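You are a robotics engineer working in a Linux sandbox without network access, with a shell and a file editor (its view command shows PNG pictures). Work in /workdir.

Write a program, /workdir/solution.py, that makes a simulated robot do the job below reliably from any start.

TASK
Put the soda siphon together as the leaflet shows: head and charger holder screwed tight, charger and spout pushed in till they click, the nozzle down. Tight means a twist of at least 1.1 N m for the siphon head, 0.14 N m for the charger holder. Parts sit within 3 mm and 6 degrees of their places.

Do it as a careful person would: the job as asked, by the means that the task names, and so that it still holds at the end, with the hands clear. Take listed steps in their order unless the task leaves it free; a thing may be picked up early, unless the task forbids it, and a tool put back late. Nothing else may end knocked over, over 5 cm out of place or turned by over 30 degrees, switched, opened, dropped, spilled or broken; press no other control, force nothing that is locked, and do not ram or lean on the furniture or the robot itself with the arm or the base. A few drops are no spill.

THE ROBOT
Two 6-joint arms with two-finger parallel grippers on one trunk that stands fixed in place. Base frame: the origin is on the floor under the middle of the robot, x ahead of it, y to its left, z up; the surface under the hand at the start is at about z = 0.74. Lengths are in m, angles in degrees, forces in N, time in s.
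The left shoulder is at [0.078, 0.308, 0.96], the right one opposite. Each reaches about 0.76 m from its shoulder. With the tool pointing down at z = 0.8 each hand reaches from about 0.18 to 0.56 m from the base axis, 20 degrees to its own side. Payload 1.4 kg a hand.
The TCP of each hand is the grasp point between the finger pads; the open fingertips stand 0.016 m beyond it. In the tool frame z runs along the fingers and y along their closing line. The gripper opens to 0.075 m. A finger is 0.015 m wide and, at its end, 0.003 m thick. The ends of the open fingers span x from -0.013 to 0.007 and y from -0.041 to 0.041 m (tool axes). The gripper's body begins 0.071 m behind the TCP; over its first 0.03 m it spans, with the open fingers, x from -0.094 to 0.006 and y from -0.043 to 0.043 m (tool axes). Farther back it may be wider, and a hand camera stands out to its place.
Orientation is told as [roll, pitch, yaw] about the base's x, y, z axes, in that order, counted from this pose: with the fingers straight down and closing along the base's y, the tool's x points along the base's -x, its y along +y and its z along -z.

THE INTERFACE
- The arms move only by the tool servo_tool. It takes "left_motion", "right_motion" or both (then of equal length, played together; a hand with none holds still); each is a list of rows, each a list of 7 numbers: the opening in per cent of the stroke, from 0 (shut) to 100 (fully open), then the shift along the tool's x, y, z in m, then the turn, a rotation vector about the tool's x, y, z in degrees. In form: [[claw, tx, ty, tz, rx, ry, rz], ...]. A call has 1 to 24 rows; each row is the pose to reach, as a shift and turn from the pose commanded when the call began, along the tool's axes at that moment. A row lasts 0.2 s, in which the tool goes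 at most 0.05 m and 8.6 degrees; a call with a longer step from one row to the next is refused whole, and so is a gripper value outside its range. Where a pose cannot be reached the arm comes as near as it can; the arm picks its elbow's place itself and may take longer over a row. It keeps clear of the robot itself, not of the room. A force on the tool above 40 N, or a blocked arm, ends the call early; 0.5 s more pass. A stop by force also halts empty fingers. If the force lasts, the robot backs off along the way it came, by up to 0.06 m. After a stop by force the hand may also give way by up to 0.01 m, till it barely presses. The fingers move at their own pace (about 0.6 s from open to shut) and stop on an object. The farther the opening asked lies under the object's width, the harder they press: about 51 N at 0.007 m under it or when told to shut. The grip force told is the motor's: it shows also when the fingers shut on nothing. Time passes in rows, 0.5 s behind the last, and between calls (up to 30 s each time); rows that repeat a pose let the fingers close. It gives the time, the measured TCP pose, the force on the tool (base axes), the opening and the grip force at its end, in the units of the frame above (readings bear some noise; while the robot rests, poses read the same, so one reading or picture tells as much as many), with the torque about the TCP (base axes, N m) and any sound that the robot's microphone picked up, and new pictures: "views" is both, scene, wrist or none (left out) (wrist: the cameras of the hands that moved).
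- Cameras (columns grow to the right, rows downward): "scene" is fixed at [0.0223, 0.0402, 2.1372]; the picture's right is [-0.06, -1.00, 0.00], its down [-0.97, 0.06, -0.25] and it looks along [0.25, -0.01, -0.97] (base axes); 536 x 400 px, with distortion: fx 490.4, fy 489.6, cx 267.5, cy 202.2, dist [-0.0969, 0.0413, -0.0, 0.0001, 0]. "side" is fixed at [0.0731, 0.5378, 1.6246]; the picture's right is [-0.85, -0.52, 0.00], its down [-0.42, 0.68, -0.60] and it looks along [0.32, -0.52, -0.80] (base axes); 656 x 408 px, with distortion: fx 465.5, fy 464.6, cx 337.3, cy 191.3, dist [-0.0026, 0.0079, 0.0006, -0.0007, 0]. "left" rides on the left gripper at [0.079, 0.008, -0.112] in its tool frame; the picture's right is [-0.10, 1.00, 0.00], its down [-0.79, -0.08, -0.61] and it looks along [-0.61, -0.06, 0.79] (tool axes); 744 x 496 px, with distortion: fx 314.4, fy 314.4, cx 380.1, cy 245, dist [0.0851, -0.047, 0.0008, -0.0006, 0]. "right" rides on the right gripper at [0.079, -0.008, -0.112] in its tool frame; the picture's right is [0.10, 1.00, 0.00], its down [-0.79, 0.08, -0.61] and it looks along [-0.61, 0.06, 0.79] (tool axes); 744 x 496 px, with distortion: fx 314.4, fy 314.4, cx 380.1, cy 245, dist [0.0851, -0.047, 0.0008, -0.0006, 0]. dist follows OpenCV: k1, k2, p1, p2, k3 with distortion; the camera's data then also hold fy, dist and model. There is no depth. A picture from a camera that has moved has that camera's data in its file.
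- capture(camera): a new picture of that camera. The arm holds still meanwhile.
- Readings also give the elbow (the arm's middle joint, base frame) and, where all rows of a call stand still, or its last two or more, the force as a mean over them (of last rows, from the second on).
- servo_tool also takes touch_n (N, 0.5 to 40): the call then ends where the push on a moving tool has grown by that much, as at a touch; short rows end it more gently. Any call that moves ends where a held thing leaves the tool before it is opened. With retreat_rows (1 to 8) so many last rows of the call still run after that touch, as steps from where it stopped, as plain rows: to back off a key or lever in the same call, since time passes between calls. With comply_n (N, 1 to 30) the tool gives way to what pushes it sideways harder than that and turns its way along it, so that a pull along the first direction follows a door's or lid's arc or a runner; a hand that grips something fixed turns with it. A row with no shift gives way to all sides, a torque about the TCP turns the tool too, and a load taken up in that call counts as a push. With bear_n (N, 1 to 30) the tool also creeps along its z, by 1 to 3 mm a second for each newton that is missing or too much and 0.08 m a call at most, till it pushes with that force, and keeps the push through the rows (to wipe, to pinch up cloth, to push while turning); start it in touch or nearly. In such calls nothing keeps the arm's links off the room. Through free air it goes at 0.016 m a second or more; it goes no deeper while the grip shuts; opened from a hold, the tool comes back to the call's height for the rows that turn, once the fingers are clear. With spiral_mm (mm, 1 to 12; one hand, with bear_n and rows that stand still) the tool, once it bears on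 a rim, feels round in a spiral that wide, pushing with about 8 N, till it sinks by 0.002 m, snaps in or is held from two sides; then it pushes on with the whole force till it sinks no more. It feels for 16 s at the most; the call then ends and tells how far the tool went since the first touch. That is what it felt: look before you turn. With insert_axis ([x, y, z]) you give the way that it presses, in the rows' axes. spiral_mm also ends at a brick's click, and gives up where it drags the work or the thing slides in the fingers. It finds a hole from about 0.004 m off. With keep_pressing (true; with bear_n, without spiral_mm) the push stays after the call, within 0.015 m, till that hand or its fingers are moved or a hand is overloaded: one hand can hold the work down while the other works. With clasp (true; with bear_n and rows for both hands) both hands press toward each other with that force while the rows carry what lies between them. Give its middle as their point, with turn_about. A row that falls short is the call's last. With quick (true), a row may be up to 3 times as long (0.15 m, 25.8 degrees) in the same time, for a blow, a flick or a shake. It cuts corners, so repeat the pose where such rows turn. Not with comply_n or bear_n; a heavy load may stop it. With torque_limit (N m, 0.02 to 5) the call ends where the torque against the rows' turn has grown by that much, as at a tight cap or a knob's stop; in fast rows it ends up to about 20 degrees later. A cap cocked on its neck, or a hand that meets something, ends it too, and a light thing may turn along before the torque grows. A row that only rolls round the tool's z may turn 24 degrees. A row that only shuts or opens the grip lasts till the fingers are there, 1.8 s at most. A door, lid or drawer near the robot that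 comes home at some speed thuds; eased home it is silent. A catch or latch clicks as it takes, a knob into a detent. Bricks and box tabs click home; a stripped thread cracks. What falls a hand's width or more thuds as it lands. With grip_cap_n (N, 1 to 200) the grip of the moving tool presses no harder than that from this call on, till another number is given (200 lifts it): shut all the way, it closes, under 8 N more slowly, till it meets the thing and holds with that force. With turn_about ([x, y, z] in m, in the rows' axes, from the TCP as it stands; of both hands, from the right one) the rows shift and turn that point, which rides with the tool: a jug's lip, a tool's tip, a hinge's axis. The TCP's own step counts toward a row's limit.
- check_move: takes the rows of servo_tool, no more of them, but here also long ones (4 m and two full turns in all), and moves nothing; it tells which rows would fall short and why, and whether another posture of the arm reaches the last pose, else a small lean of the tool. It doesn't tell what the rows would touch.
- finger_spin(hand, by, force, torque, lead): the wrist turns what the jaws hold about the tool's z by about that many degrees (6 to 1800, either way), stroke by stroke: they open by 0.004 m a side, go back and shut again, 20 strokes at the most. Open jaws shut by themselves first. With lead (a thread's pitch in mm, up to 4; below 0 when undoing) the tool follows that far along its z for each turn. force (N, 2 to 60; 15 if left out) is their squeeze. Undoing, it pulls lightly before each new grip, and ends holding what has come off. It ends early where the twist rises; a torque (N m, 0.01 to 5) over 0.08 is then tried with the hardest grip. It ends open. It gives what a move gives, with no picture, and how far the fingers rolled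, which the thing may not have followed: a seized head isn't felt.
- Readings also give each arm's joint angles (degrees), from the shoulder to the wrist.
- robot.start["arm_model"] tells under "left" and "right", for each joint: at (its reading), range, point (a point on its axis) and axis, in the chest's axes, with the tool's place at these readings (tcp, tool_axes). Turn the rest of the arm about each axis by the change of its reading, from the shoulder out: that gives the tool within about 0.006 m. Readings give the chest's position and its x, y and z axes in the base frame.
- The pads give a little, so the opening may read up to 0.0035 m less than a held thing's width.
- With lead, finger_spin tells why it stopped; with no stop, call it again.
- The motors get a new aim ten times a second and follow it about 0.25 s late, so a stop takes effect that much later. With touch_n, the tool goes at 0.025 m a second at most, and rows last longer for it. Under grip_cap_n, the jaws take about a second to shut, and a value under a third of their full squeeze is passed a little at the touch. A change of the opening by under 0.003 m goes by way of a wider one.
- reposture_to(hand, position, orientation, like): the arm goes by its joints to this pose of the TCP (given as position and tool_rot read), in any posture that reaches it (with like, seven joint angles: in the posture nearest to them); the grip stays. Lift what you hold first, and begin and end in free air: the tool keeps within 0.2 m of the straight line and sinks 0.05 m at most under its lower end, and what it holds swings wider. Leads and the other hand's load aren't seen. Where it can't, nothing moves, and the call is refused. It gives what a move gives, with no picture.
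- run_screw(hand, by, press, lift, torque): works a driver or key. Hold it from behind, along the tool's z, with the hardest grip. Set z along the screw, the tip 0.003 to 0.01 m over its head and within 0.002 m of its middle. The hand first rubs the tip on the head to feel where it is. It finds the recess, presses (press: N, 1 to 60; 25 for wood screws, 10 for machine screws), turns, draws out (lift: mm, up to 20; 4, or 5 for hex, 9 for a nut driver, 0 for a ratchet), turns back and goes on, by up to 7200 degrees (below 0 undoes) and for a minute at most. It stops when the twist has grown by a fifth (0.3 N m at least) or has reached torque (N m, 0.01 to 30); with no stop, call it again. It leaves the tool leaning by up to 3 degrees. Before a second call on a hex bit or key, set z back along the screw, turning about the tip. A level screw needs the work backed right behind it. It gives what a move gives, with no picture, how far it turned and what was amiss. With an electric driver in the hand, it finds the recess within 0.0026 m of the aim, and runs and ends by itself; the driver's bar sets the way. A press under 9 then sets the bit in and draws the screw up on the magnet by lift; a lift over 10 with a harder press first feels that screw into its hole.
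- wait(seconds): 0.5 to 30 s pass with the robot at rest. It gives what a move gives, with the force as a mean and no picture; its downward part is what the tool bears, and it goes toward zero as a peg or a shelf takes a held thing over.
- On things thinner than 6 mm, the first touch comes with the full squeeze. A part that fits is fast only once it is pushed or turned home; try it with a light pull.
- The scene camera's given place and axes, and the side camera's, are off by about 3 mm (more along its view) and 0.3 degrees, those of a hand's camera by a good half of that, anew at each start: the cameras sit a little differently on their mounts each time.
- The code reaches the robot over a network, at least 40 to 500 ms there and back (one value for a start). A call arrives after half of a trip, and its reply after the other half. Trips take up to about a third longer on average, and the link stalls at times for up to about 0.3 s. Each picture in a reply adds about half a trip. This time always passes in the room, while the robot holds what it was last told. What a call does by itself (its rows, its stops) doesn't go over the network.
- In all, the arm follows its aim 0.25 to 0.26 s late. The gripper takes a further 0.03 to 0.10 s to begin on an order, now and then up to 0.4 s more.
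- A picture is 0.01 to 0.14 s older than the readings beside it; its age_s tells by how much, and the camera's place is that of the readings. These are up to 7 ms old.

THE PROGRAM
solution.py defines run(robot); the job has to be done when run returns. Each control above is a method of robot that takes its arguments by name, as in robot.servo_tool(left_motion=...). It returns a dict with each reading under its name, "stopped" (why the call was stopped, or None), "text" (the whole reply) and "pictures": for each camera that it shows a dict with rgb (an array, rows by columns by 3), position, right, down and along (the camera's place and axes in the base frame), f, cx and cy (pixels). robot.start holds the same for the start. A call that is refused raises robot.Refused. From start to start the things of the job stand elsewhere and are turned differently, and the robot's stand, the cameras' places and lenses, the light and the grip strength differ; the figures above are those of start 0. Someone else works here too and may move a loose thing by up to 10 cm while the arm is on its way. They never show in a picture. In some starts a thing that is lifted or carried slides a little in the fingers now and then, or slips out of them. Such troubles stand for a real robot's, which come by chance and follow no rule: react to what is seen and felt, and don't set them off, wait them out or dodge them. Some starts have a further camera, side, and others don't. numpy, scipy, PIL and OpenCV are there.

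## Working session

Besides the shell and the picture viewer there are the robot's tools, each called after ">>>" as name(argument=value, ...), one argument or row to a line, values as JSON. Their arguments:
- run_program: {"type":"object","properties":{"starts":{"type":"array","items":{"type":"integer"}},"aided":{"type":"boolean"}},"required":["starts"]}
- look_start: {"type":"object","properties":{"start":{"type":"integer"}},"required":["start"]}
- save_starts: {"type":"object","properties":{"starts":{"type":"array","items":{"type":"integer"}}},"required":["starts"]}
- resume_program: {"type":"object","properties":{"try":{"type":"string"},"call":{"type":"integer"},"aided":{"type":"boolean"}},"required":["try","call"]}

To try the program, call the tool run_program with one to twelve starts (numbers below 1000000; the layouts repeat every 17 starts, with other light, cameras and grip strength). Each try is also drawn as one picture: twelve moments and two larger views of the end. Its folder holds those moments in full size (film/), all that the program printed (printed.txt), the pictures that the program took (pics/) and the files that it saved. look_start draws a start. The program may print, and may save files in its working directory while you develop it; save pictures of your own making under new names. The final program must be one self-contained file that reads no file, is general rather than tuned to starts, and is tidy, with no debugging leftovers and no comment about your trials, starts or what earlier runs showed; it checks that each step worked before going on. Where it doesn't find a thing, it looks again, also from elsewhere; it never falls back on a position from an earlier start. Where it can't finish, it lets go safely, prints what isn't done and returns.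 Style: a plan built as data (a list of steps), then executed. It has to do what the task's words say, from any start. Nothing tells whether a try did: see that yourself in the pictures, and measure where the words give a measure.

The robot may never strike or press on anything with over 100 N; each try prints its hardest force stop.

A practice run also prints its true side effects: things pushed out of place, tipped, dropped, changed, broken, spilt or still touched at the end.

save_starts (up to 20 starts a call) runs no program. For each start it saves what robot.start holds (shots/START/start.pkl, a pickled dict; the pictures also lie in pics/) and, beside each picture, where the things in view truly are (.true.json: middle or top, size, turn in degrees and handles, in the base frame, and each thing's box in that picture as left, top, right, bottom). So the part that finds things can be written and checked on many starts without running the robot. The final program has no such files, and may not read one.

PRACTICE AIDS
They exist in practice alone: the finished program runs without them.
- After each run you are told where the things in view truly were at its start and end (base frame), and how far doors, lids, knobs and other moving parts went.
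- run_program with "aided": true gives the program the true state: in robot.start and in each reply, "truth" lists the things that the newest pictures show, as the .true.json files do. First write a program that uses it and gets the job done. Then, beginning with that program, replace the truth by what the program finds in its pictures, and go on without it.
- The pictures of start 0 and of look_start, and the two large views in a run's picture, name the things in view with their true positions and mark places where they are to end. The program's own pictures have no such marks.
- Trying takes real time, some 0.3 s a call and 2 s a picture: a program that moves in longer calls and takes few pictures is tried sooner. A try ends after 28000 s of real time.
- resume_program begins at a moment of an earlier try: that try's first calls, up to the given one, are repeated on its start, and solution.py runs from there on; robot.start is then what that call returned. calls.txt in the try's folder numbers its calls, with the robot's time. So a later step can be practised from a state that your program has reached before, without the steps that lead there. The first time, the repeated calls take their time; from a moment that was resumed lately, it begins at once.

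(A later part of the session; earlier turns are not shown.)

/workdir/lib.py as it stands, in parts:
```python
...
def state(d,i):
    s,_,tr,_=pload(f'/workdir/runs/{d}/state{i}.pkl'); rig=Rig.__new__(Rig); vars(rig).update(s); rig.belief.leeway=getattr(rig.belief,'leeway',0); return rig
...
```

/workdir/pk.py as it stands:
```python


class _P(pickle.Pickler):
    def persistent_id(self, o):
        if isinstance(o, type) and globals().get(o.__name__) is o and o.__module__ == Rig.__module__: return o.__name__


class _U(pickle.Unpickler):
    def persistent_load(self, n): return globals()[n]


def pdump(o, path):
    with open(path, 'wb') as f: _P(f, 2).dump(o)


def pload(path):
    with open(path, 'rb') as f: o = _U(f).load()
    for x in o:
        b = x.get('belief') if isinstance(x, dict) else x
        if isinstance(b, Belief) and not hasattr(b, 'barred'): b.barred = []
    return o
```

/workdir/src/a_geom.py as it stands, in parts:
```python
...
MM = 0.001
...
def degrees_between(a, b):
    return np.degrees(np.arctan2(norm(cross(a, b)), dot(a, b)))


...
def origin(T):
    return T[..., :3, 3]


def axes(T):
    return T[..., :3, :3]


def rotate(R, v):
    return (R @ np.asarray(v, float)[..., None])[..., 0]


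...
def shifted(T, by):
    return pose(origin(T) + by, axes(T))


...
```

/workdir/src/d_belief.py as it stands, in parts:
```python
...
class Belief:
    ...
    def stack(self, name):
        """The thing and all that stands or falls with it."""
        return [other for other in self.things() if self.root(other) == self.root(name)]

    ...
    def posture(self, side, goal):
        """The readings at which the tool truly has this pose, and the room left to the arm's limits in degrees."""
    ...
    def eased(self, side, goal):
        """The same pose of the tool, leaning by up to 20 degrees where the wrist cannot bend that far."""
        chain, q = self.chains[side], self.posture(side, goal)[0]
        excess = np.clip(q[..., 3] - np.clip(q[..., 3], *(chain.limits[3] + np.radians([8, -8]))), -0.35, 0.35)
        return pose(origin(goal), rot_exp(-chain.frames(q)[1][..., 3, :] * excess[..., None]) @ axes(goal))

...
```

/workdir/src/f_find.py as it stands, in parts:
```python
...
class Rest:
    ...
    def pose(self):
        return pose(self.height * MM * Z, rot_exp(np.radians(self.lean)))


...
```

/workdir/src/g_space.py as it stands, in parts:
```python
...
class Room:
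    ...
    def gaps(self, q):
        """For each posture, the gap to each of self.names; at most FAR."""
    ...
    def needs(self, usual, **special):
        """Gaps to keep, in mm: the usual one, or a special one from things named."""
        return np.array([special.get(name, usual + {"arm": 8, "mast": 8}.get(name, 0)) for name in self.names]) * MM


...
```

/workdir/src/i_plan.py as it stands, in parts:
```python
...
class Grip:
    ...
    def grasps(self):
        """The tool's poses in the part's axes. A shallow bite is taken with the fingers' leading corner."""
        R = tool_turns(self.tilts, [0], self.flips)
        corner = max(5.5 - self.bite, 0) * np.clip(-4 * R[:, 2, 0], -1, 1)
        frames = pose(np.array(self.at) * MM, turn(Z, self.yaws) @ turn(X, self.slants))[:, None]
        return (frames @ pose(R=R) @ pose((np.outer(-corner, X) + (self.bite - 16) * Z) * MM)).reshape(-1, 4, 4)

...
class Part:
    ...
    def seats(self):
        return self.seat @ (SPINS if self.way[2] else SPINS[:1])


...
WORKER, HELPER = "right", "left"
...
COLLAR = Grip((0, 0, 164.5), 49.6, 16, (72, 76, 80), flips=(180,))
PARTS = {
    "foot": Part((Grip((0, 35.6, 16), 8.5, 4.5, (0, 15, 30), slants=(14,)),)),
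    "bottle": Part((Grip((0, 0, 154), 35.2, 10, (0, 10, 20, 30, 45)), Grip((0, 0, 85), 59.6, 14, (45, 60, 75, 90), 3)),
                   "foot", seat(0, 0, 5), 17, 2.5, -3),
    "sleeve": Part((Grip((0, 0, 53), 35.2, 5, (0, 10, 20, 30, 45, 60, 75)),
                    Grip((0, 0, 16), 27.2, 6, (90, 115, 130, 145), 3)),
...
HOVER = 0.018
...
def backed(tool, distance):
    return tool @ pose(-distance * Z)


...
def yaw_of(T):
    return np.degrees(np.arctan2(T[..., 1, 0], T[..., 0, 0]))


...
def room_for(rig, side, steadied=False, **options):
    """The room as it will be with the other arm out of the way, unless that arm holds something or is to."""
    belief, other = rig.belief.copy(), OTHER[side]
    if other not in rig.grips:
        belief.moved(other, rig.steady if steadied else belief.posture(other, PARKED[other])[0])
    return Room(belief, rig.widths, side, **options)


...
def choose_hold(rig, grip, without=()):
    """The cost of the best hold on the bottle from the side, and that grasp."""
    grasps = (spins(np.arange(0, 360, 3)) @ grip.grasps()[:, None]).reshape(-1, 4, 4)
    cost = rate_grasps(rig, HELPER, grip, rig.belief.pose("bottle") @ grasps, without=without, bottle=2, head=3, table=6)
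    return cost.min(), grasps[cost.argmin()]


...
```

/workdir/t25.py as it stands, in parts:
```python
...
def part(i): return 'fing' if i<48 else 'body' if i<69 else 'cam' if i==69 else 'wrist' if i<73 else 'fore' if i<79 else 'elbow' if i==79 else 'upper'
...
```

```bash
cd /workdir; cat show.sh; for s in 71 72 73; do echo == $s; grep -n "TAKE\|^== \|^!!" runs/036_start$s/log.txt | tail -32 | cut -c1-170; done
```

```text
#!/bin/bash
# show.sh RUN from-pattern [lines]
grep -v "go miss" /workdir/runs/$1/log.txt | awk "/$2/,0" | grep -v '^  File\|^    ~\|^    [a-z_]*(' | grep -v "^ #.*servo.*n[1-4] p.*/[0-9]*  *$" | sed 's/ T\[[^]]*\]//; s/  */ /g' | cut -c1-${4:-175} | head -${3:-70}
== 71
70:   TAKE bottle right cost 0.0 grip (0, 0, 154) tilt 0 up 0.0
126:== step 3 fit ['sleeve'] after call 87 real 208s cpu 43
127:   TAKE sleeve right cost 0.2 grip (0, 0, 53) tilt 0 up 0.0
187:== step 4 fit ['tube'] after call 126 real 269s cpu 51
188:   TAKE tube right cost 2.5 grip (0, 0, 112) tilt 110 up 0.9
203:!! DROP tube [276.  -33.2 788.6]
206:!! TROUBLE after call 139: the tube has slipped out of the fingers < fit move take go follow play feel_grips
216:   TAKE tube right cost 2.4 grip (0, 0, 112) tilt 110 up 0.9
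248:   TAKE tube left cost 2.9 grip (0, 0, 152.5) tilt 70 up 0.9
307:== step 5 fit ['gasket'] after call 199 real 386s cpu 73
308:   TAKE gasket left cost 1.4 grip (0, 0, 3.6) tilt 20 up -0.3
324:!! DROP gasket [340.2 196.8 785.7]
327:!! TROUBLE after call 213: the gasket has slipped out of the fingers < fit take go follow play feel_grips
338:   TAKE gasket left cost 6.0 grip (0, 0, 3.6) tilt 60 up 0.9
388:== step 6 fit ['head'] after call 247 real 444s cpu 78
389:   TAKE head right cost 0.7 grip (0, 0, 46.5) tilt 10 up 0.2
448:== step 7 screw ['head'] after call 281 real 506s cpu 89
599:== step 8 swivel [] after call 391 real 959s cpu 135
632:== step 9 fit ['spout'] after call 411 real 1017s cpu 145
646:   TAKE spout right cost 3.7 grip (-17, 0, 0) tilt 0 up 0.0
664:!! DROP spout [ 272.1 -301.2  854.7]
667:!! TROUBLE after call 434: the spout has slipped out of the fingers < fit insert hover travel follow play feel_grips
703:!! TROUBLE after call 458: no hand can put the spout in another place < fit free_place
724:!! TROUBLE after call 468: no hand can put the spout in another place < fit free_place
745:!! TROUBLE after call 478: no hand can put the spout in another place < fit free_place
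770:!! TROUBLE after call 491: no hand can put the spout in another place < fit free_place
795:!! TROUBLE after call 505: no hand can put the spout in another place < fit free_place
816:!! TROUBLE after call 515: no hand can put the spout in another place < fit free_place
840:!! TROUBLE after call 527: no hand can put the spout in another place < fit free_place
863:!! TROUBLE after call 538: no hand can put the spout in another place < fit free_place
884:!! TROUBLE after call 548: no hand can put the spout in another place < fit free_place
897:== FAILED
== 72
295:   TAKE head right cost 1.3 grip (0, 0, 46.5) tilt 20 up -0.3
361:== step 7 screw ['head'] after call 220 real 378s cpu 67
557:== step 8 swivel [] after call 369 real 846s cpu 121
588:== step 9 fit ['spout'] after call 387 real 882s cpu 130
603:   TAKE spout right cost 0.9 grip (-17, 0, 0) tilt 10 up -0.2
621:!! DROP spout [ 321.9 -182.   899.6]
624:!! TROUBLE after call 411: the spout has slipped out of the fingers < fit insert hover travel follow play feel_grips
660:   TAKE spout left cost 7.5 grip (-15.5, 0, 0) tilt 96 up -1.0
701:   TAKE spout right cost 6.0 grip (-15.5, 0, 0) tilt 48 up 0.7
733:   TAKE spout right cost 1.0 grip (-17, 0, 0) tilt 10 up -0.2
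798:== step 10 fit ['charger'] after call 516 real 1137s cpu 183
822:   TAKE charger right cost 5.0 grip (0, 0, 45) tilt 45 up 0.7
828:!! TROUBLE after call 540: the charger is not where it was < fit take grasp
863:   TAKE charger right cost 5.0 grip (0, 0, 45) tilt 45 up 0.7
869:!! TROUBLE after call 567: the charger is not where it was < fit take grasp
903:   TAKE charger right cost 5.0 grip (0, 0, 45) tilt 45 up 0.7
909:!! TROUBLE after call 592: the charger is not where it was < fit take grasp
943:   TAKE charger right cost 5.0 grip (0, 0, 45) tilt 45 up 0.7
949:!! TROUBLE after call 617: the charger is not where it was < fit take grasp
981:   TAKE charger right cost 5.0 grip (0, 0, 45) tilt 45 up 0.7
987:!! TROUBLE after call 641: the charger is not where it was < fit take grasp
1020:   TAKE charger right cost 5.0 grip (0, 0, 45) tilt 45 up 0.7
1026:!! TROUBLE after call 666: the charger is not where it was < fit take grasp
1059:   TAKE charger right cost 5.0 grip (0, 0, 45) tilt 45 up 0.7
1065:!! TROUBLE after call 691: the charger is not where it was < fit take grasp
1099:   TAKE charger right cost 5.0 grip (0, 0, 45) tilt 45 up 0.7
1105:!! TROUBLE after call 716: the charger is not where it was < fit take grasp
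1137:   TAKE charger right cost 5.0 grip (0, 0, 45) tilt 45 up 0.7
1143:!! TROUBLE after call 740: the charger is not where it was < fit take grasp
1177:   TAKE charger right cost 5.0 grip (0, 0, 45) tilt 45 up 0.7
1183:!! TROUBLE after call 765: the charger is not where it was < fit take grasp
1198:== FAILED
== 73
623:== step 9 fit ['spout'] after call 398 real 956s cpu 131
647:   TAKE spout right cost 0.0 grip (-17, 0, 0) tilt 0 up 0.0
662:!! DROP spout [ 350.5 -319.1  832.4]
665:!! TROUBLE after call 427: the spout has slipped out of the fingers < fit move take go follow play feel_grips
697:   TAKE spout right cost 0.0 grip (-17, 0, 0) tilt 0 up 0.0
729:   TAKE spout right cost 0.0 grip (-17, 0, 0) tilt 0 up 0.0
760:   TAKE spout right cost 0.0 grip (-17, 0, 0) tilt 0 up 0.0
789:!! TROUBLE after call 504: no hand can take the spout to its place < fit take
819:   TAKE spout right cost 0.0 grip (-17, 0, 0) tilt 0 up 0.0
854:   TAKE spout right cost 0.0 grip (-17, 0, 0) tilt 0 up 0.0
885:   TAKE spout right cost 0.0 grip (-17, 0, 0) tilt 0 up 0.0
917:!! TROUBLE after call 582: no hand can take the spout to its place < fit take
946:   TAKE spout right cost 0.0 grip (-17, 0, 0) tilt 0 up 0.0
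981:   TAKE spout right cost 0.0 grip (-17, 0, 0) tilt 0 up 0.0
1010:   TAKE spout right cost 0.0 grip (-17, 0, 0) tilt 0 up 0.0
1038:!! TROUBLE after call 654: no hand can take the spout to its place < fit take
1067:   TAKE spout right cost 0.0 grip (-17, 0, 0) tilt 0 up 0.0
1099:   TAKE spout right cost 0.0 grip (-17, 0, 0) tilt 0 up 0.0
1129:   TAKE spout right cost 0.0 grip (-17, 0, 0) tilt 0 up 0.0
1158:!! TROUBLE after call 724: no hand can take the spout to its place < fit take
1188:   TAKE spout right cost 0.0 grip (-17, 0, 0) tilt 0 up 0.0
1220:   TAKE spout right cost 0.0 grip (-17, 0, 0) tilt 0 up 0.0
1248:   TAKE spout right cost 0.0 grip (-17, 0, 0) tilt 0 up 0.0
1276:!! TROUBLE after call 792: no hand can take the spout to its place < fit take
1301:   TAKE spout right cost 17.5 grip (-15.5, 0, 0) tilt 12 up 0.2
1354:!! TROUBLE after call 836: the spout misses its place < fit insert enter
1377:   TAKE spout right cost 18.2 grip (-15.5, 0, 0) tilt 12 up 0.2
1423:!! TROUBLE after call 873: the spout misses its place < fit insert enter
1466:!! TROUBLE after call 894: the spout misses its place < fit insert enter
1491:   TAKE spout right cost 15.1 grip (-15.5, 0, 0) tilt 0 up 0.0
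1543:!! TROUBLE after call 935: the spout misses its place < fit insert enter
1558:== FAILED
```

```bash
cd /workdir; sed -n 796,865p runs/036_start72/log.txt | grep -v "go miss" | sed 's/ T\[[^]]*\]//; s/  */ /g' | cut -c1-170; python3 t51.py 036_start71 9_548 spout
```

```text
 head on bottle [ 0.2 0.2 153.7] tilt 0.8 yaw -41 true [0.29, -0.053, 0.933] z[0.898, 0.967] tilt 0 yaw -40.0
 spout on head [ -0. -32.7 45. ] tilt 0.1 yaw 49 true [0.235, -0.088, 0.934] z[0.916, 0.951] tilt 90 yaw -40.0
== step 10 fit ['charger'] after call 516 real 1137s cpu 183
 #517 991s servo l n2 p[280. -54.2 909.3] F[ 0.1 0.3 -2.3] w69.6/0 
 #518 993s servo l n10 p[302.2 -24.4 924. ] F[-7. 0.2 1.7] w69.6/0 
 #519 LOOK l left+0.56/1 bott+0.53/1 foot+0.77/1 bloc+0.76/0 hold+0.62/0 head+0.46/1 spou+0.48/0
 #520 995s servo l n4 p[303.1 -24.5 957.9] F[-0.4 -0.7 -2.5] w69.6/0 
 #521 1000s servo l n23 p[ 238.7 341.1 1013.1] F[ 3.4 -0.7 2.4] w74.5/0 
 #522 1002s servo r n5 p[ 318. -188.6 982.4] F[5.2 3. 2.3] w74.5/0 
 #523 1004s servo r n4 p[ 319.6 -187.7 942.2] F[-0.3 0.7 1.9] w74.5/0 
 #525 1007s servo r n13 p[ 327.3 -147. 941.4] F[-5. -3. -2.1] w74.5/0 
 #527 1012s servo r n10 p[ 386.7 -151.6 921.6] F[-6.3 -2.2 -1.4] w74.5/0 
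 #528 LOOK r charger=True righ+0.64/1 bott+0.48/1 foot+0.74/1 char+0.64/1 head+0.44/1 spou+0.24/1
 #529 1016s servo r n17 p[ 252.4 -350.6 1000.2] F[ 3.4 -0.5 2.5] w74.5/0 
 #530 1022s servo l n23 p[317.6 -8.4 918.1] F[-5. 1.7 1.4] w69.4/0 
 #531 LOOK l bottle=True left+0.51/1 bott+0.54/1 foot+0.79/0 bloc+0.76/0 hold+0.80/0 head+0.41/1 spou+0.39/1
 #532 1025s servo l n10 p[285.2 -43.4 907.5] F[ 5.8 0. -3. ] w69.4/0 
 #533 LOOK l bottle=True left+0.50/0 bott+0.47/1 foot+0.72/1 bloc+0.76/0 hold+0.70/0 head+0.41/1 spou+0.44/1
 #534 1028s servo l n6 p[278.4 -55.1 908.6] F[ 5.9 -0.3 -2.8] w69.4/0 
 trim True in 0 miss [ 0.1 0.4 -1.2] 0.2deg
 #535 1029s servo l n2 p[277.7 -54.7 909. ] F[ 0.1 -0.2 -0.6] w50.6/53 
 #536 LOOK l left+0.47/1 bott+0.38/0 bloc+0.78/1 hold+0.74/1 head+0.46/1 spou+0.39/1
 TAKE charger right cost 5.0 grip (0, 0, 45) tilt 45 up 0.7
 #537 1035s servo r n24 p[ 426.5 -130.9 798.7] F[-6.6 -1.1 0.1] w37.5/0 
 #538 1036s servo r n1 p[ 426.8 -130.7 798.8] F[-6.9 -1.1 1.4] w37.5/0 
 #539 LOOK r charger=None righ+0.53/1 foot+0.50/1 bloc+0.79/2 char?0.26/0 spou+0.29/1
 #540 1038s servo r n7 p[ 434.4 -153.3 822.3] F[-0.7 0.5 -2.7] w37.5/0 
!! TROUBLE after call 540: the charger is not where it was < fit take grasp
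 foot on None [278.4 -54.1 739.9] tilt 0.2 yaw -116 true [0.265, -0.05, 0.751] z[0.74, 0.762] tilt 0 yaw 149.0
 bottle on foot [0.2 0.2 5.4] tilt 0.3 yaw -125 true [0.265, -0.05, 0.828] z[0.745, 0.91] tilt 0 yaw -72.0
 sleeve on bottle [ 0. 0.6 115.2] tilt 0.0 yaw -113 true [0.264, -0.05, 0.888] z[0.86, 0.916] tilt 0 yaw -108.0
 tube on sleeve [ 0.3 0.3 -94. ] tilt 0.2 yaw 6 true [0.265, -0.051, 0.852] z[0.766, 0.937] tilt 0 yaw 53.0
 gasket on tube [ 0.1 0. 155. ] tilt 0.4 yaw 50 true [0.264, -0.051, 0.925] z[0.921, 0.928] tilt 0 yaw -62.0
 head on bottle [ 0.1 0.2 153.6] tilt 0.7 yaw -41 true [0.288, -0.053, 0.933] z[0.898, 0.967] tilt 0 yaw -41.0
 spout on head [ -0. -33.3 45.3] tilt 0.8 yaw 49 true [0.232, -0.087, 0.933] z[0.916, 0.951] tilt 90 yaw -41.0
 #541 1040s servo l n2 p[277.6 -55.2 909.1] F[ 3.5 -0.4 -2.6] w69.8/0 
 #542 1042s servo l n10 p[301.4 -27.3 928. ] F[-6.8 -0.3 1.8] w69.8/0 
 #543 LOOK l left+0.50/1 bott+0.48/1 foot+0.79/0 bloc+0.80/1 hold+0.68/0 head+0.44/1 spou+0.44/1
 #544 1044s servo l n4 p[304.1 -28.8 961. ] F[ 0.4 -0.6 -2.6] w69.8/0 
 #545 1047s servo r n12 p[ 435.1 -154.9 939.1] F[6.1 0.7 0.9] w37.5/0 
 #546 1052s servo l n23 p[ 235.8 339.8 1013.2] F[ 3.4 -0.9 2.6] w74.7/0 
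 #547 1055s servo r n12 p[ 384.7 -164. 937.9] F[-0.4 -1.1 -3. ] w74.6/0 
 #549 1057s servo r n6 p[ 415.9 -147.8 938.6] F[-6.1 -3.1 -1.9] w74.6/0 
 #551 1061s servo r n6 p[ 390.5 -154.7 920. ] F[6.5 2. 1.1] w74.6/0 
 #552 LOOK r charger=True righ+0.60/1 bott+0.48/1 foot+0.75/1 char+0.64/0 head+0.44/1 spou+0.25/1
 #553 1065s servo r n17 p[ 252.7 -350.1 1002.8] F[3.4 0. 2.3] w74.6/0 
 #554 1070s servo l n22 p[314.3 -8.5 920.2] F[-5.4 1.7 1.5] w69.9/0 
 #555 LOOK l bottle=True left+0.54/1 bott+0.54/1 foot+0.74/1 bloc+0.76/1 hold+0.74/0 head+0.46/1 spou+0.38/1
 #556 1074s servo l n10 p[283.1 -43.1 906.7] F[ 6.5 -0.1 -2.9] w69.9/0 
 #557 LOOK l bottle=True left+0.52/0 bott+0.46/1 foot+0.74/0 bloc+0.76/1 hold+0.68/0 head+0.43/1 spou+0.45/0
 #558 1076s servo l n6 p[279.1 -54.6 907.9] F[ 6.8 -0.2 -3.1] w69.9/0 
 #559 1077s servo l n3 p[278.1 -53.9 908.3] F[ 6.2 -0.5 -3.3] w69.9/0 
 #560 1078s servo l n3 p[278. -53.8 908.4] F[ 6. -0.8 -3.1] w69.9/0 
 #561 1080s servo l n3 p[277.9 -53.8 908.4] F[ 6.2 -0.5 -3.2] w69.9/0 
 trim False in 3 miss [ 0.2 1.4 -1.5] 0.6deg
 #562 1081s servo l n2 p[277.9 -54. 908.6] F[ 6.3 -0.8 -0.8] w50.9/53 
 #563 LOOK l left+0.49/1 bott+0.37/0 bloc+0.77/0 hold+0.69/0 head+0.40/1 spou+0.37/1
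 TAKE charger right cost 5.0 grip (0, 0, 45) tilt 45 up 0.7
 #564 1087s servo r n24 p[ 422.4 -132.5 794.7] F[-5.5 -1.1 1.5] w37.7/0 
 #565 1087s servo r n1 p[ 422.9 -132.1 794.8] F[-5.1 -1.1 1.3] w37.7/0 
believed [ 468.854 -164.075  747.744] z axis [-0.654  0.729  0.203] x axis [ 0.743  0.669 -0.006] centre [ 0.463 -0.181  0.746] true [0.469, -0.178, 0.746] 90 [0.735, 0.758] leaflet [ 0.502 -0.076  0.74 ]
left (-17, 0, 0) reachable 10 of 10 best free 33.6
      {'foot': np.float64(-17.7), 'bottle': np.float64(-31.8), 'tube': np.float64(-5.5), 'holder': np.float64(-4.1), 'block': np.float64(-7.8), 'plate': np.float64(-26.3), 'table': np.float64(-31.4)} tilt 80.0 side 0.98
      {'foot': np.float64(-25.0), 'bottle': np.float64(-37.6), 'tube': np.float64(-12.4), 'head': np.float64(1.5), 'holder': np.float64(-9.1), 'block': np.float64(1.6), 'plate': np.float64(-19.4), 'table': np.float64(-27.6)} tilt 79.0 side 0.98
      {'foot': np.float64(-15.6), 'bottle': np.float64(-39.4), 'tube': np.float64(-13.0), 'holder': np.float64(-25.9), 'table': np.float64(-22.9)} tilt 78.0 side -0.98
left (-22, 0, 0) reachable 10 of 10 best free 24.4
      {'foot': np.float64(-15.0), 'bottle': np.float64(-31.8), 'tube': np.float64(-5.6), 'holder': np.float64(-24.2), 'leaflet': np.float64(-5.7), 'table': np.float64(-26.6)} tilt 79.0 side -0.98
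      {'foot': np.float64(-21.0), 'bottle': np.float64(-32.0), 'sleeve': np.float64(-0.3), 'tube': np.float64(-6.8), 'holder': np.float64(-18.7), 'leaflet': np.float64(-19.1), 'table': np.float64(-24.1)} tilt 80.0 side 0.98
      {'foot': np.float64(-16.8), 'bottle': np.float64(-18.6), 'holder': np.float64(-16.8), 'leaflet': np.float64(-16.9), 'table': np.float64(-32.6)} tilt 80.0 side -0.98
left (-15.5, 0, 0) reachable 5 of 60 best free 58.4
      {'bottle': np.float64(-12.0), 'sleeve': np.float64(-4.8), 'tube': np.float64(-5.1), 'gasket': np.float64(-10.1), 'head': np.float64(-38.7), 'holder': np.float64(-7.9), 'table': np.float64(0.2)} tilt 42.0 side -0.01
      {'foot': np.float64(-10.6), 'bottle': np.float64(-35.2), 'sleeve': np.float64(-24.1), 'tube': np.float64(-19.3), 'gasket': np.float64(-18.1), 'head': np.float64(-37.3), 'holder': np.float64(0.3), 'table': np.float64(-42.7)} tilt 66.0 side -0.01
      {'foot': np.float64(-10.1), 'bottle': np.float64(-32.7), 'sleeve': np.float64(-20.1), 'tube': np.float64(-19.0), 'gasket': np.float64(-20.5), 'head': np.float64(-44.4), 'holder': np.float64(-6.2), 'table': np.float64(-9.3)} tilt 54.0 side -0.01
left (-14, 0, 0) reachable 0 of 30 best free -230.6
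right (-17, 0, 0) reachable 4 of 10 best free 13.7
      {'foot': np.float64(-13.7), 'bottle': np.float64(-39.3), 'sleeve': np.float64(-6.9), 'tube': np.float64(-13.0), 'gasket': np.float64(-10.6), 'head': np.float64(-22.9), 'holder': np.float64(-25.9), 'table': np.float64(-22.9)} tilt 78.0 side -0.98
      {'foot': np.float64(-27.0), 'bottle': np.float64(-40.1), 'sleeve': np.float64(-15.0), 'tube': np.float64(-14.4), 'head': np.float64(-11.2), 'holder': np.float64(-20.7), 'table': np.float64(-23.2)} tilt 79.0 side -0.98
      {'foot': np.float64(-23.4), 'bottle': np.float64(-43.5), 'sleeve': np.float64(-17.2), 'tube': np.float64(-18.3), 'gasket': np.float64(-17.4), 'head': np.float64(-25.3), 'holder': np.float64(-20.3), 'table': np.float64(-22.9)} tilt 78.0 side -0.98
right (-22, 0, 0) reachable 2 of 10 best free 12.8
      {'foot': np.float64(-17.5), 'bottle': np.float64(-34.6), 'sleeve': np.float64(-9.3), 'tube': np.float64(-8.2), 'gasket': np.float64(-10.1), 'head': np.float64(-22.1), 'holder': np.float64(-21.7), 'table': np.float64(-22.9)} tilt 78.0 side -0.98
      {'foot': np.float64(-4.2), 'bottle': np.float64(-37.5), 'sleeve': np.float64(-9.3), 'tube': np.float64(-12.3), 'gasket': np.float64(-17.0), 'head': np.float64(-28.9), 'holder': np.float64(-26.5), 'leaflet': np.float64(0.0), 'table': np.float64(-29.3)} tilt 78.0 side -0.98
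right (-15.5, 0, 0) reachable 17 of 60 best free 48.2
      {'head': np.float64(-7.4)} tilt 6.0 side 0.01
      {'bottle': np.float64(-10.5), 'sleeve': np.float64(-1.8), 'tube': np.float64(-0.7), 'gasket': np.float64(-2.2), 'head': np.float64(-10.1), 'leaflet': np.float64(-2.0)} tilt 6.0 side -0.01
      {'bottle': np.float64(-18.5), 'sleeve': np.float64(-2.6), 'head': np.float64(-18.8), 'holder': np.float64(-5.9), 'table': np.float64(1.1)} tilt 30.0 side -0.01
right (-14, 0, 0) reachable 2 of 30 best free 32.4
      {'spout': np.float64(1.1), 'holder': np.float64(-2.5), 'leaflet': np.float64(-8.1), 'table': np.float64(-10.7)} tilt 55.0 side 0.67
      {'holder': np.float64(-1.9), 'leaflet': np.float64(-38.9), 'table': np.float64(-10.3)} tilt 45.0 side 0.67
```

```bash
cd /workdir; grep "foot on" runs/036_start73/log.txt | cut -c1-150 | uniq | head -14; grep -n "^== \|^!!" runs/036_start73/log.txt | head -16 | cut -c1-140; sed -n 623,647p runs/036_start73/log.txt | grep -v "go miss" | sed 's/ T\[[^]]*\]//; s/  */ /g' | cut -c1-170
```

```text
    foot on None [399.3  33.2 739.9] tilt 0.0 yaw -0 true [0.409, 0.031, 0.751] z[0.74, 0.762] tilt 0 yaw -72.0
    foot on None [370.9 -53.7 740. ] tilt 0.0 yaw -60 true [0.381, -0.055, 0.751] z[0.74, 0.762] tilt 0 yaw -32.0
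    foot on None [370.8 -53.8 740. ] tilt 0.0 yaw -60 true [0.381, -0.055, 0.751] z[0.74, 0.762] tilt 0 yaw -32.0
    foot on None [371.2 -55.3 739.9] tilt 0.1 yaw -59 true [0.383, -0.057, 0.751] z[0.74, 0.762] tilt 0 yaw -32.0
    foot on None [371.6 -55.8 740. ] tilt 0.2 yaw -59 true [0.383, -0.057, 0.751] z[0.74, 0.762] tilt 0 yaw -32.0
    foot on None [371.3 -55.4 740. ] tilt 0.1 yaw -59 true [0.383, -0.057, 0.751] z[0.74, 0.762] tilt 0 yaw -32.0
    foot on None [371.4 -55.4 740. ] tilt 0.1 yaw -59 true [0.383, -0.057, 0.751] z[0.74, 0.762] tilt 0 yaw -32.0
    foot on None [371.8 -54.8 740. ] tilt 0.2 yaw -59 true [0.383, -0.057, 0.751] z[0.74, 0.762] tilt 0 yaw -32.0
    foot on None [371.4 -55.6 740. ] tilt 0.2 yaw -59 true [0.383, -0.057, 0.751] z[0.74, 0.762] tilt 0 yaw -32.0
    foot on None [372.8 -56.4 739.9] tilt 0.2 yaw -59 true [0.383, -0.057, 0.751] z[0.74, 0.762] tilt 0 yaw -32.0
    foot on None [370.2 -58.5 739.9] tilt 0.1 yaw -55 true [0.38, -0.06, 0.751] z[0.74, 0.762] tilt 0 yaw -35.0
    foot on None [375.5 -67.6 739.9] tilt 0.1 yaw -54 true [0.386, -0.069, 0.751] z[0.74, 0.762] tilt 0 yaw -11.0
    foot on None [375.1 -67.5 739.9] tilt 0.2 yaw -53 true [0.386, -0.069, 0.751] z[0.74, 0.762] tilt 0 yaw -11.0
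    foot on None [375.  -67.3 739.9] tilt 0.2 yaw -52 true [0.386, -0.069, 0.751] z[0.74, 0.762] tilt 0 yaw -11.0
1:== step 0 survey [] after call 0 real 0s cpu 1
16:== step 1 place_foot [] after call 20 real 104s cpu 26
49:== step 2 fit ['bottle'] after call 39 real 132s cpu 28
63:!! DROP bottle [515.1 130.7 776. ]
66:!! TROUBLE after call 50: the bottle has slipped out of the fingers < fit take go follow play feel_grips
142:== step 3 fit ['sleeve'] after call 96 real 210s cpu 41
200:== step 4 fit ['tube'] after call 129 real 264s cpu 47
252:== step 5 fit ['gasket'] after call 159 real 310s cpu 53
270:!! DROP gasket [276.4 141.3 775.2]
273:!! TROUBLE after call 174: the gasket has slipped out of the fingers < fit take go follow play feel_grips
336:== step 6 fit ['head'] after call 211 real 373s cpu 60
395:== step 7 screw ['head'] after call 244 real 427s cpu 69
415:!! TROUBLE after call 256: the hand does not get to the bottle < screw stroke hold grasp
591:== step 8 swivel [] after call 379 real 920s cpu 124
623:== step 9 fit ['spout'] after call 398 real 956s cpu 131
662:!! DROP spout [ 350.5 -319.1  832.4]
== step 9 fit ['spout'] after call 398 real 956s cpu 131
 #399 875s servo r n14 p[ 254.9 -350. 1002.3] F[2.8 0.2 2. ] w56.2/0 
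 #400 881s servo l n24 p[ 355. -33.2 1004.7] F[-1.4 9. -2. ] w70.1/0 
 #401 882s servo l n2 p[ 320.6 -86. 1001. ] F[-0.6 6. -0.1] w70.1/0 
 #402 884s servo l n5 p[329.7 -89.4 912.5] F[-0.6 7.5 0.3] w70.1/0 
 #403 LOOK l bottle=True left+0.52/1 bott+0.60/1 foot+0.77/2 head+0.52/2 spou+0.47/1
 #404 887s servo l n10 p[363.5 -70. 912.6] F[-0.5 6.4 1.6] w70.1/0 
 #405 LOOK l bottle=True left+0.61/0 bott+0.50/1 foot+0.74/1 head+0.44/2
 #406 890s servo l n6 p[373.7 -64.5 898.7] F[ -1.1 -10.1 -2.6] w70.1/0 
 #407 892s servo l n4 p[373.6 -64.2 907.6] F[ 0.2 -3.1 -2.9] w70.1/0 
 #408 894s servo l n4 p[373.6 -65.1 914.8] F[-0. 9.4 1.5] w70.1/0 
 #409 895s servo l n4 p[374.3 -65.9 905.7] F[-0.7 -0.6 2. ] w70.1/0 
 trim False in 3 miss [-0.1 0.4 -3.6] 0.1deg
 #410 896s servo l n2 p[374.3 -66. 905.7] F[-0.7 0.2 1.6] w49.8/59 
 #411 LOOK l left+0.53/1 head+0.43/1
 #412 899s servo l n2 p[374.5 -65.9 905.4] F[-0.6 0. 1.5] w69.8/0 
 #413 901s servo l n8 p[341. -80.2 919.9] F[ 1. 10.5 1.7] w69.8/0 
 #414 LOOK l left+0.62/1 bott+0.62/1 foot+0.80/1 head+0.53/1 spou+0.48/2
 TAKE spout right cost 0.0 grip (-17, 0, 0) tilt 0 up 0.0
```

View /workdir/runs/036_start72/v539.jpg

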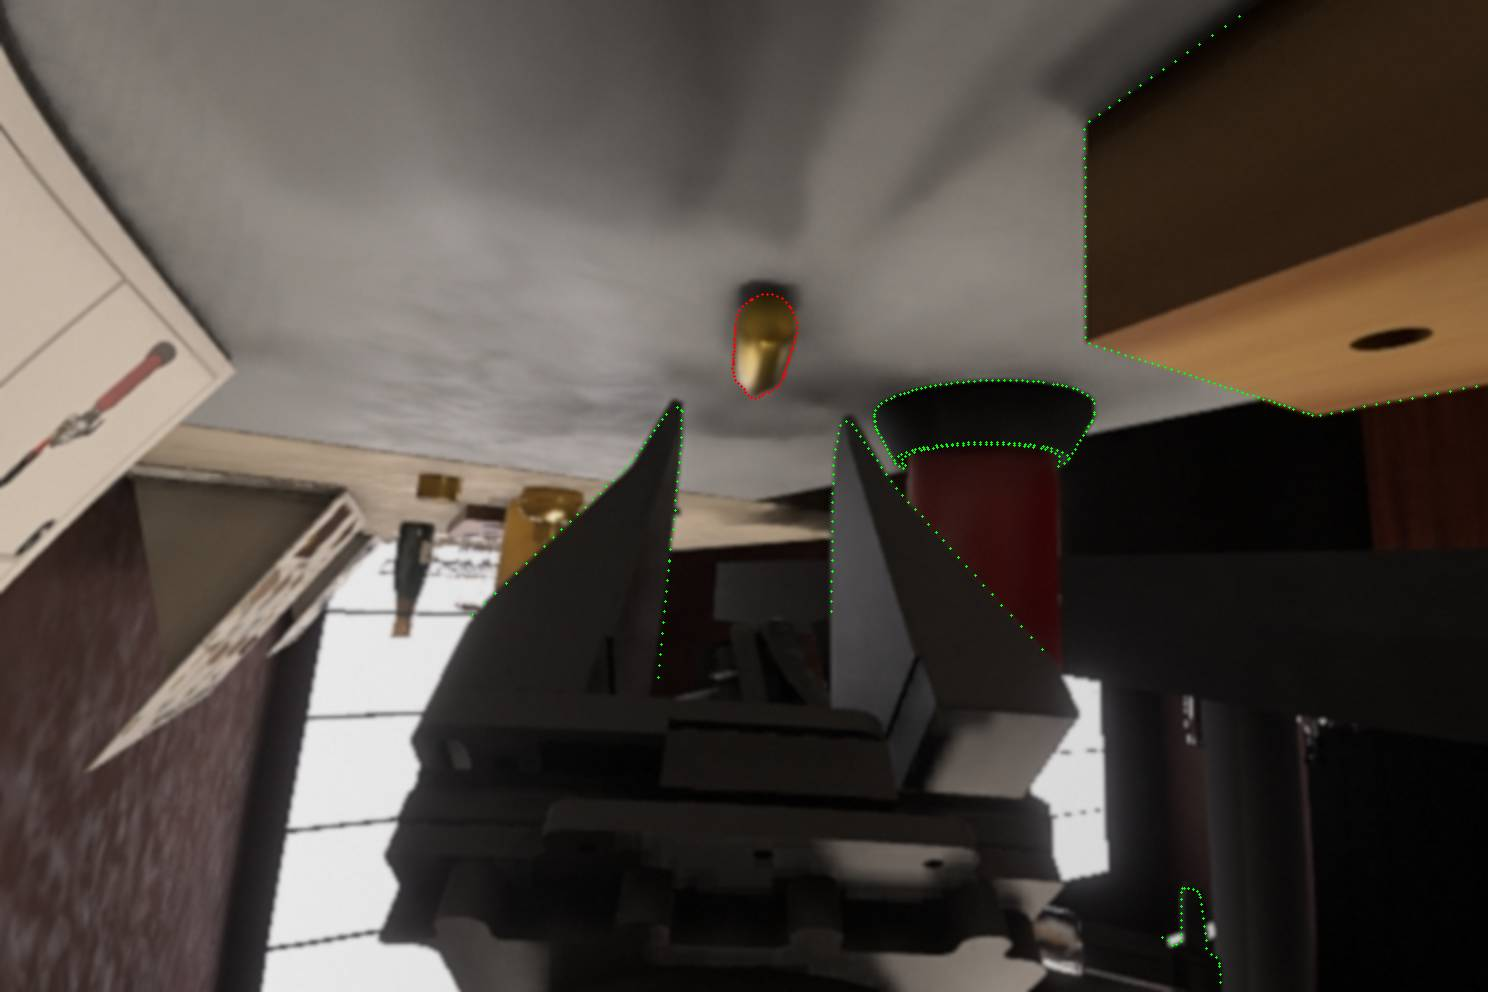

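```bash
cd /workdir; sed -n 195,310p src/f_find.py
```

```text
        self.belief.put(match.name, *match.start)
        self.accept(match)
        if self.belief.parent[match.name] == "block":
            self.belief.attach(match.name, None)

    def track_all(self, view, sought=()):
        """Refines the known things, the surest to be told first; returns what was told of each."""
        seen = {name: self.track(view, name, name in sought) for name in MARKS if name in self.belief.local}
        for name, verdict in seen.items():
            self.misses[name] = 0 if verdict else self.misses[name] + (verdict is False)
        return seen

    def track_fingers(self, view):
        """The fingers show where the camera sits on its hand."""
        return self.track(view, view.side)


class Shot:
    """A picture with the postures that it was taken in."""

    def __init__(self, eyes, side, picture):
        self.side, self.picture = side, picture
        self.q, self.heading = dict(eyes.belief.q), dict(eyes.belief.heading)

    def recall(self, eyes):
        for side in SIDES:
            eyes.belief.moved(side, self.q[side])
        eyes.belief.heading = dict(self.heading)
        return self.picture and eyes.view(self.side, self.picture)


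def find_leaflet(eyes, shots):
    """Tries all places of the leaning sheet for a border that is white inside and not outside."""
    share, zero = np.linspace(0.02, 0.98, 30), np.zeros(30)
    border = [(np.c_[zero + out, (share - 0.5) * 420], 1) for out in (5, 295)]
    border += [(np.c_[share * 300, zero + y], 1) for y in (-205, 205)]
    border += [(np.c_[zero + out, (share - 0.5) * 420], -1) for out in (-8, 308)]
    border += [(np.c_[share * 300, zero + y], -1) for y in (-218, 218)]
    up, across = np.vstack([b[0] for b in border]).T
    points, signs = np.c_[up * 0.543, across, up * 0.84] * MM, np.repeat([b[1] for b in border], 30)
    x, y, yaw = (a.ravel() for a in np.meshgrid(np.arange(0.46, 0.66, 0.007), np.arange(-0.22, 0.22, 0.008), [-3, 0, 3]))
    poses, score = pose(np.c_[x, y, 0 * x + TABLE], turn(Z, yaw)), 0
    for shot in shots:
        view = shot.recall(eyes)
        uv = view.lens.pixels(apply(inverse(eyes.belief.pose(view.camera)) @ poses, points))
        white = cv2.GaussianBlur(view.colour("paper"), (0, 0), 1.5)
        score = score + (sample(white, uv) * view.lens.inside(uv)) @ signs
    eyes.belief.put("leaflet", poses[score.argmax()], spread(0, 0))


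def inside_table(belief, points):
    """How far points are from the table's edges; the leaflet stands at the middle of its back."""
    x, y = np.moveaxis(points - origin(belief.pose("leaflet")), -1, 0)[:2]
    return np.minimum(np.minimum(x + 0.355, -x), 0.38 - np.abs(y))


def possible(belief, match):
    """Whether a fit puts a thing on the table and not into another. Parts may stand in the block's holes."""
    T, shape = belief.pose(match.view.camera) @ match.pose(), SHAPES[match.name]
    gaps = [SHAPES[other].gap(belief.pose(other), apply(T, shape.filling[:, :3]), shape.filling[:, 3], 0.02).min()
            for other in belief.things() if "block" not in (other, match.name)]
    return inside_table(belief, apply(T, shape.centre) - 0.05 * X) > -0.06 and min(gaps, default=0) > -0.012


def find_in_shots(eyes, shots, name):
    """Adopts the place of a thing that most of the pictures agree on."""
    best, now = None, Shot(eyes, None, None)
    for shot in shots:
        matches = eyes.candidates(shot.recall(eyes), name)
        for match in [m for m in matches if m.merit() > ENOUGH[name] and possible(eyes.belief, m)][:1]:
            trial = Eyes(eyes.belief.copy(), eyes.widths, eyes.grey)
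            trial.adopt(match)
            votes = [trial.track(other.recall(trial), name) for other in shots if other is not shot]
            merit = match.merit() - ENOUGH[name] + 0.1 * votes.count(True) - 0.15 * votes.count(False)
            if merit > 0 and (not best or merit + match.bonus > best[0]):
                best = merit + match.bonus, trial.belief, merit > 0.4 and match.merit() > 0.7
        if best and best[2]:
            break
    if best:
        vars(eyes.belief).update(vars(best[1]))
    now.recall(eyes)
    return bool(best)


def read_survey(eyes, shots):
    """Finds the things, and the arms' errors with them, from pictures of the whole table."""
    belief, now = eyes.belief, Shot(eyes, None, None)
    for side in SIDES:
        eyes.learn_grey(side, [(belief.arm_at(side, s.q[side])[0] @ MOUNTS[side], s.picture)
                               for s in shots if s.side == side])
    for shot in shots:
        view = shot.recall(eyes)
        eyes.track_fingers(view)
        eyes.track_all(view)
        for name in ("bottle", "gasket", "foot", "block"):
            if name not in belief.local:
                for match in eyes.candidates(view, name)[:1]:
                    if match.support > ENOUGH[name] + 0.15 and match.outline.share > 0.7:
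                        eyes.adopt(match)
    belief.P = belief.first_doubt.copy()
    for name in belief.things():
        belief.loosen(name, spread((8, 8, 0.1), (0.1, 0.1, 3)))
    for side in SIDES:
        for name in (side + " offset", side + " base"):
            belief.P[belief.slot[name], belief.slot[name]] *= 0.25
    for shot in shots:
        view = shot.recall(eyes)
        eyes.track_fingers(view)
        eyes.track_all(view)
    find_leaflet(eyes, shots)
    for name in ("bottle", "gasket", "foot", "block", "spout", "tube", "head", "charger", "holder", "sleeve"):
        if name not in belief.local:
            find_in_shots(eyes, shots, name)
    now.recall(eyes)
    eyes.mishaps = True
    eyes.misses.clear()
```

```bash
cd /workdir; cat t52.py; cat > t56.py <<'E'
from lib import *
import sys
rig=state('036_start73','9'); b=rig.belief
print('spot',rig.spot,'foot',origin(b.pose('foot')),'head yaw',yaw_of(b.pose('head')),'leaflet',origin(b.pose('leaflet')))
c,g=choose_hold(rig,COLLAR); T=b.pose('bottle')@g
print('hold',c,np.degrees(np.arctan2(T[1,2],T[0,2])),degrees_between(T[:3,2],-Z)); rig.steady=b.posture(HELPER,T)[0]; print(np.degrees(rig.steady))
name='spout'; part=PARTS[name]; side=WORKER
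goals=b.pose(part.base)@part.seats()
for grip in part.grips[:2]:
    tools = goals @ grip.grasps()[:, None]
    out = (-rotate(axes(goals), part.way)) * (part.entry * MM + HOVER)
    near = {other: -2.5 for other in b.stack(part.base)}
    st=np.stack([tools, shifted(tools, out / 2), shifted(tools, out), b.eased(side, backed(tools, 0.04))],2)[:,0]
    room = room_for(rig, side, True, width=(grip.width + 12) * MM, without=[name])
    q,free=b.posture(side,st)
    g=room.gaps(q.reshape(-1,6)).reshape(len(q),4,-1).min(1)-room.needs(4,table=.3,**near)
    for i in range(len(q)): print(grip.at,grip.tilts[i//2],i%2,'free',free[i].min().round(),{n:float(round(x*1000)) for n,x in zip(room.names,g[i]) if x<0.002})
E
python3 t56.py; grep -n "spot" runs/036_start73/log.txt | head -3; python3 t17.py 5
```

```text
# what the planner would do from a saved state: t52.py RUN STATE name
from lib import *
import sys
d,tag,name=sys.argv[1:4]
rig=state(d,tag); b=rig.belief; part=PARTS[name]; sides=(WORKER,) if part.hold else SIDES
known = [BODY, COLLAR] + [g for p in PARTS.values() for g in p.grips]
for lee in range(6):
    b.leeway=lee*MM; t=time.time()
    seats=b.pose(part.base)@part.seats()
    if b.parent[name] in SIDES: c=rate_held(rig,b.parent[name],seats,part.entry).min()
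    else: c=choose(rig,name,seats,part.entry,sides).cost
    try: p=free_place(rig,name,sides); r=f'place {origin(p[0])*1000} z {p[0][:3,2]}'+(f' cost {choose(rig,name,p).cost:.1f}' if b.parent[name] not in SIDES else '')
    except Trouble as e: r=str(e)
    print(lee,f'direct {c:.1f}',r,f'{time.time()-t:.0f}s')
spot [ 0.37  -0.055  0.74 ] foot [ 0.375 -0.068  0.74 ] head yaw -27.58352002443066 leaflet [ 0.537 -0.188  0.74 ]
hold 0.5778912771452167 25.269569802446462 72.05874278876091
[ 71.608  64.305  58.391  71.808 161.666 -70.303]
(-17, 0, 0) 0 0 free 10.0 {'arm': -26.0}
(-17, 0, 0) 0 1 free -25.0 {'arm': -27.0}
(-17, 0, 0) 10 0 free 13.0 {'arm': -27.0}
(-17, 0, 0) 10 1 free -23.0 {'arm': -29.0}
(-17, 0, 0) 20 0 free 25.0 {'arm': -27.0}
(-17, 0, 0) 20 1 free -21.0 {'arm': -23.0}
(-17, 0, 0) 30 0 free 36.0 {'arm': -29.0}
(-17, 0, 0) 30 1 free -20.0 {'arm': -16.0}
(-17, 0, 0) 45 0 free 48.0 {'arm': -26.0}
(-17, 0, 0) 45 1 free -21.0 {'arm': -20.0}
(-22, 0, 0) 0 0 free 11.0 {'arm': -27.0}
(-22, 0, 0) 0 1 free -25.0 {'arm': -28.0}
(-22, 0, 0) -7 0 free 2.0 {'arm': -24.0}
(-22, 0, 0) -7 1 free -27.0 {'arm': -27.0}
(-22, 0, 0) -14 0 free -7.0 {'arm': -19.0}
(-22, 0, 0) -14 1 free -30.0 {'arm': -27.0}
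(-22, 0, 0) -21 0 free -16.0 {'arm': -41.0}
(-22, 0, 0) -21 1 free -33.0 {'arm': -26.0}
(-22, 0, 0) -30 0 free -35.0 {'arm': -91.0}
(-22, 0, 0) -30 1 free -36.0 {'arm': -26.0}
 5 spot 32,-3 mv head r0.0>45,-9 mv foot l0.9>32,-3 | bott l20:1 slee r10:1 tube l-70:10 gask r-0:1 head r10:1 H0.2@-123/76 S[155, 190, 200, 70, 100, 130] yaw -30 H0.5@-120/72 spou r10:1 char r-20:3 hold r30:2 S[175]  10s
```

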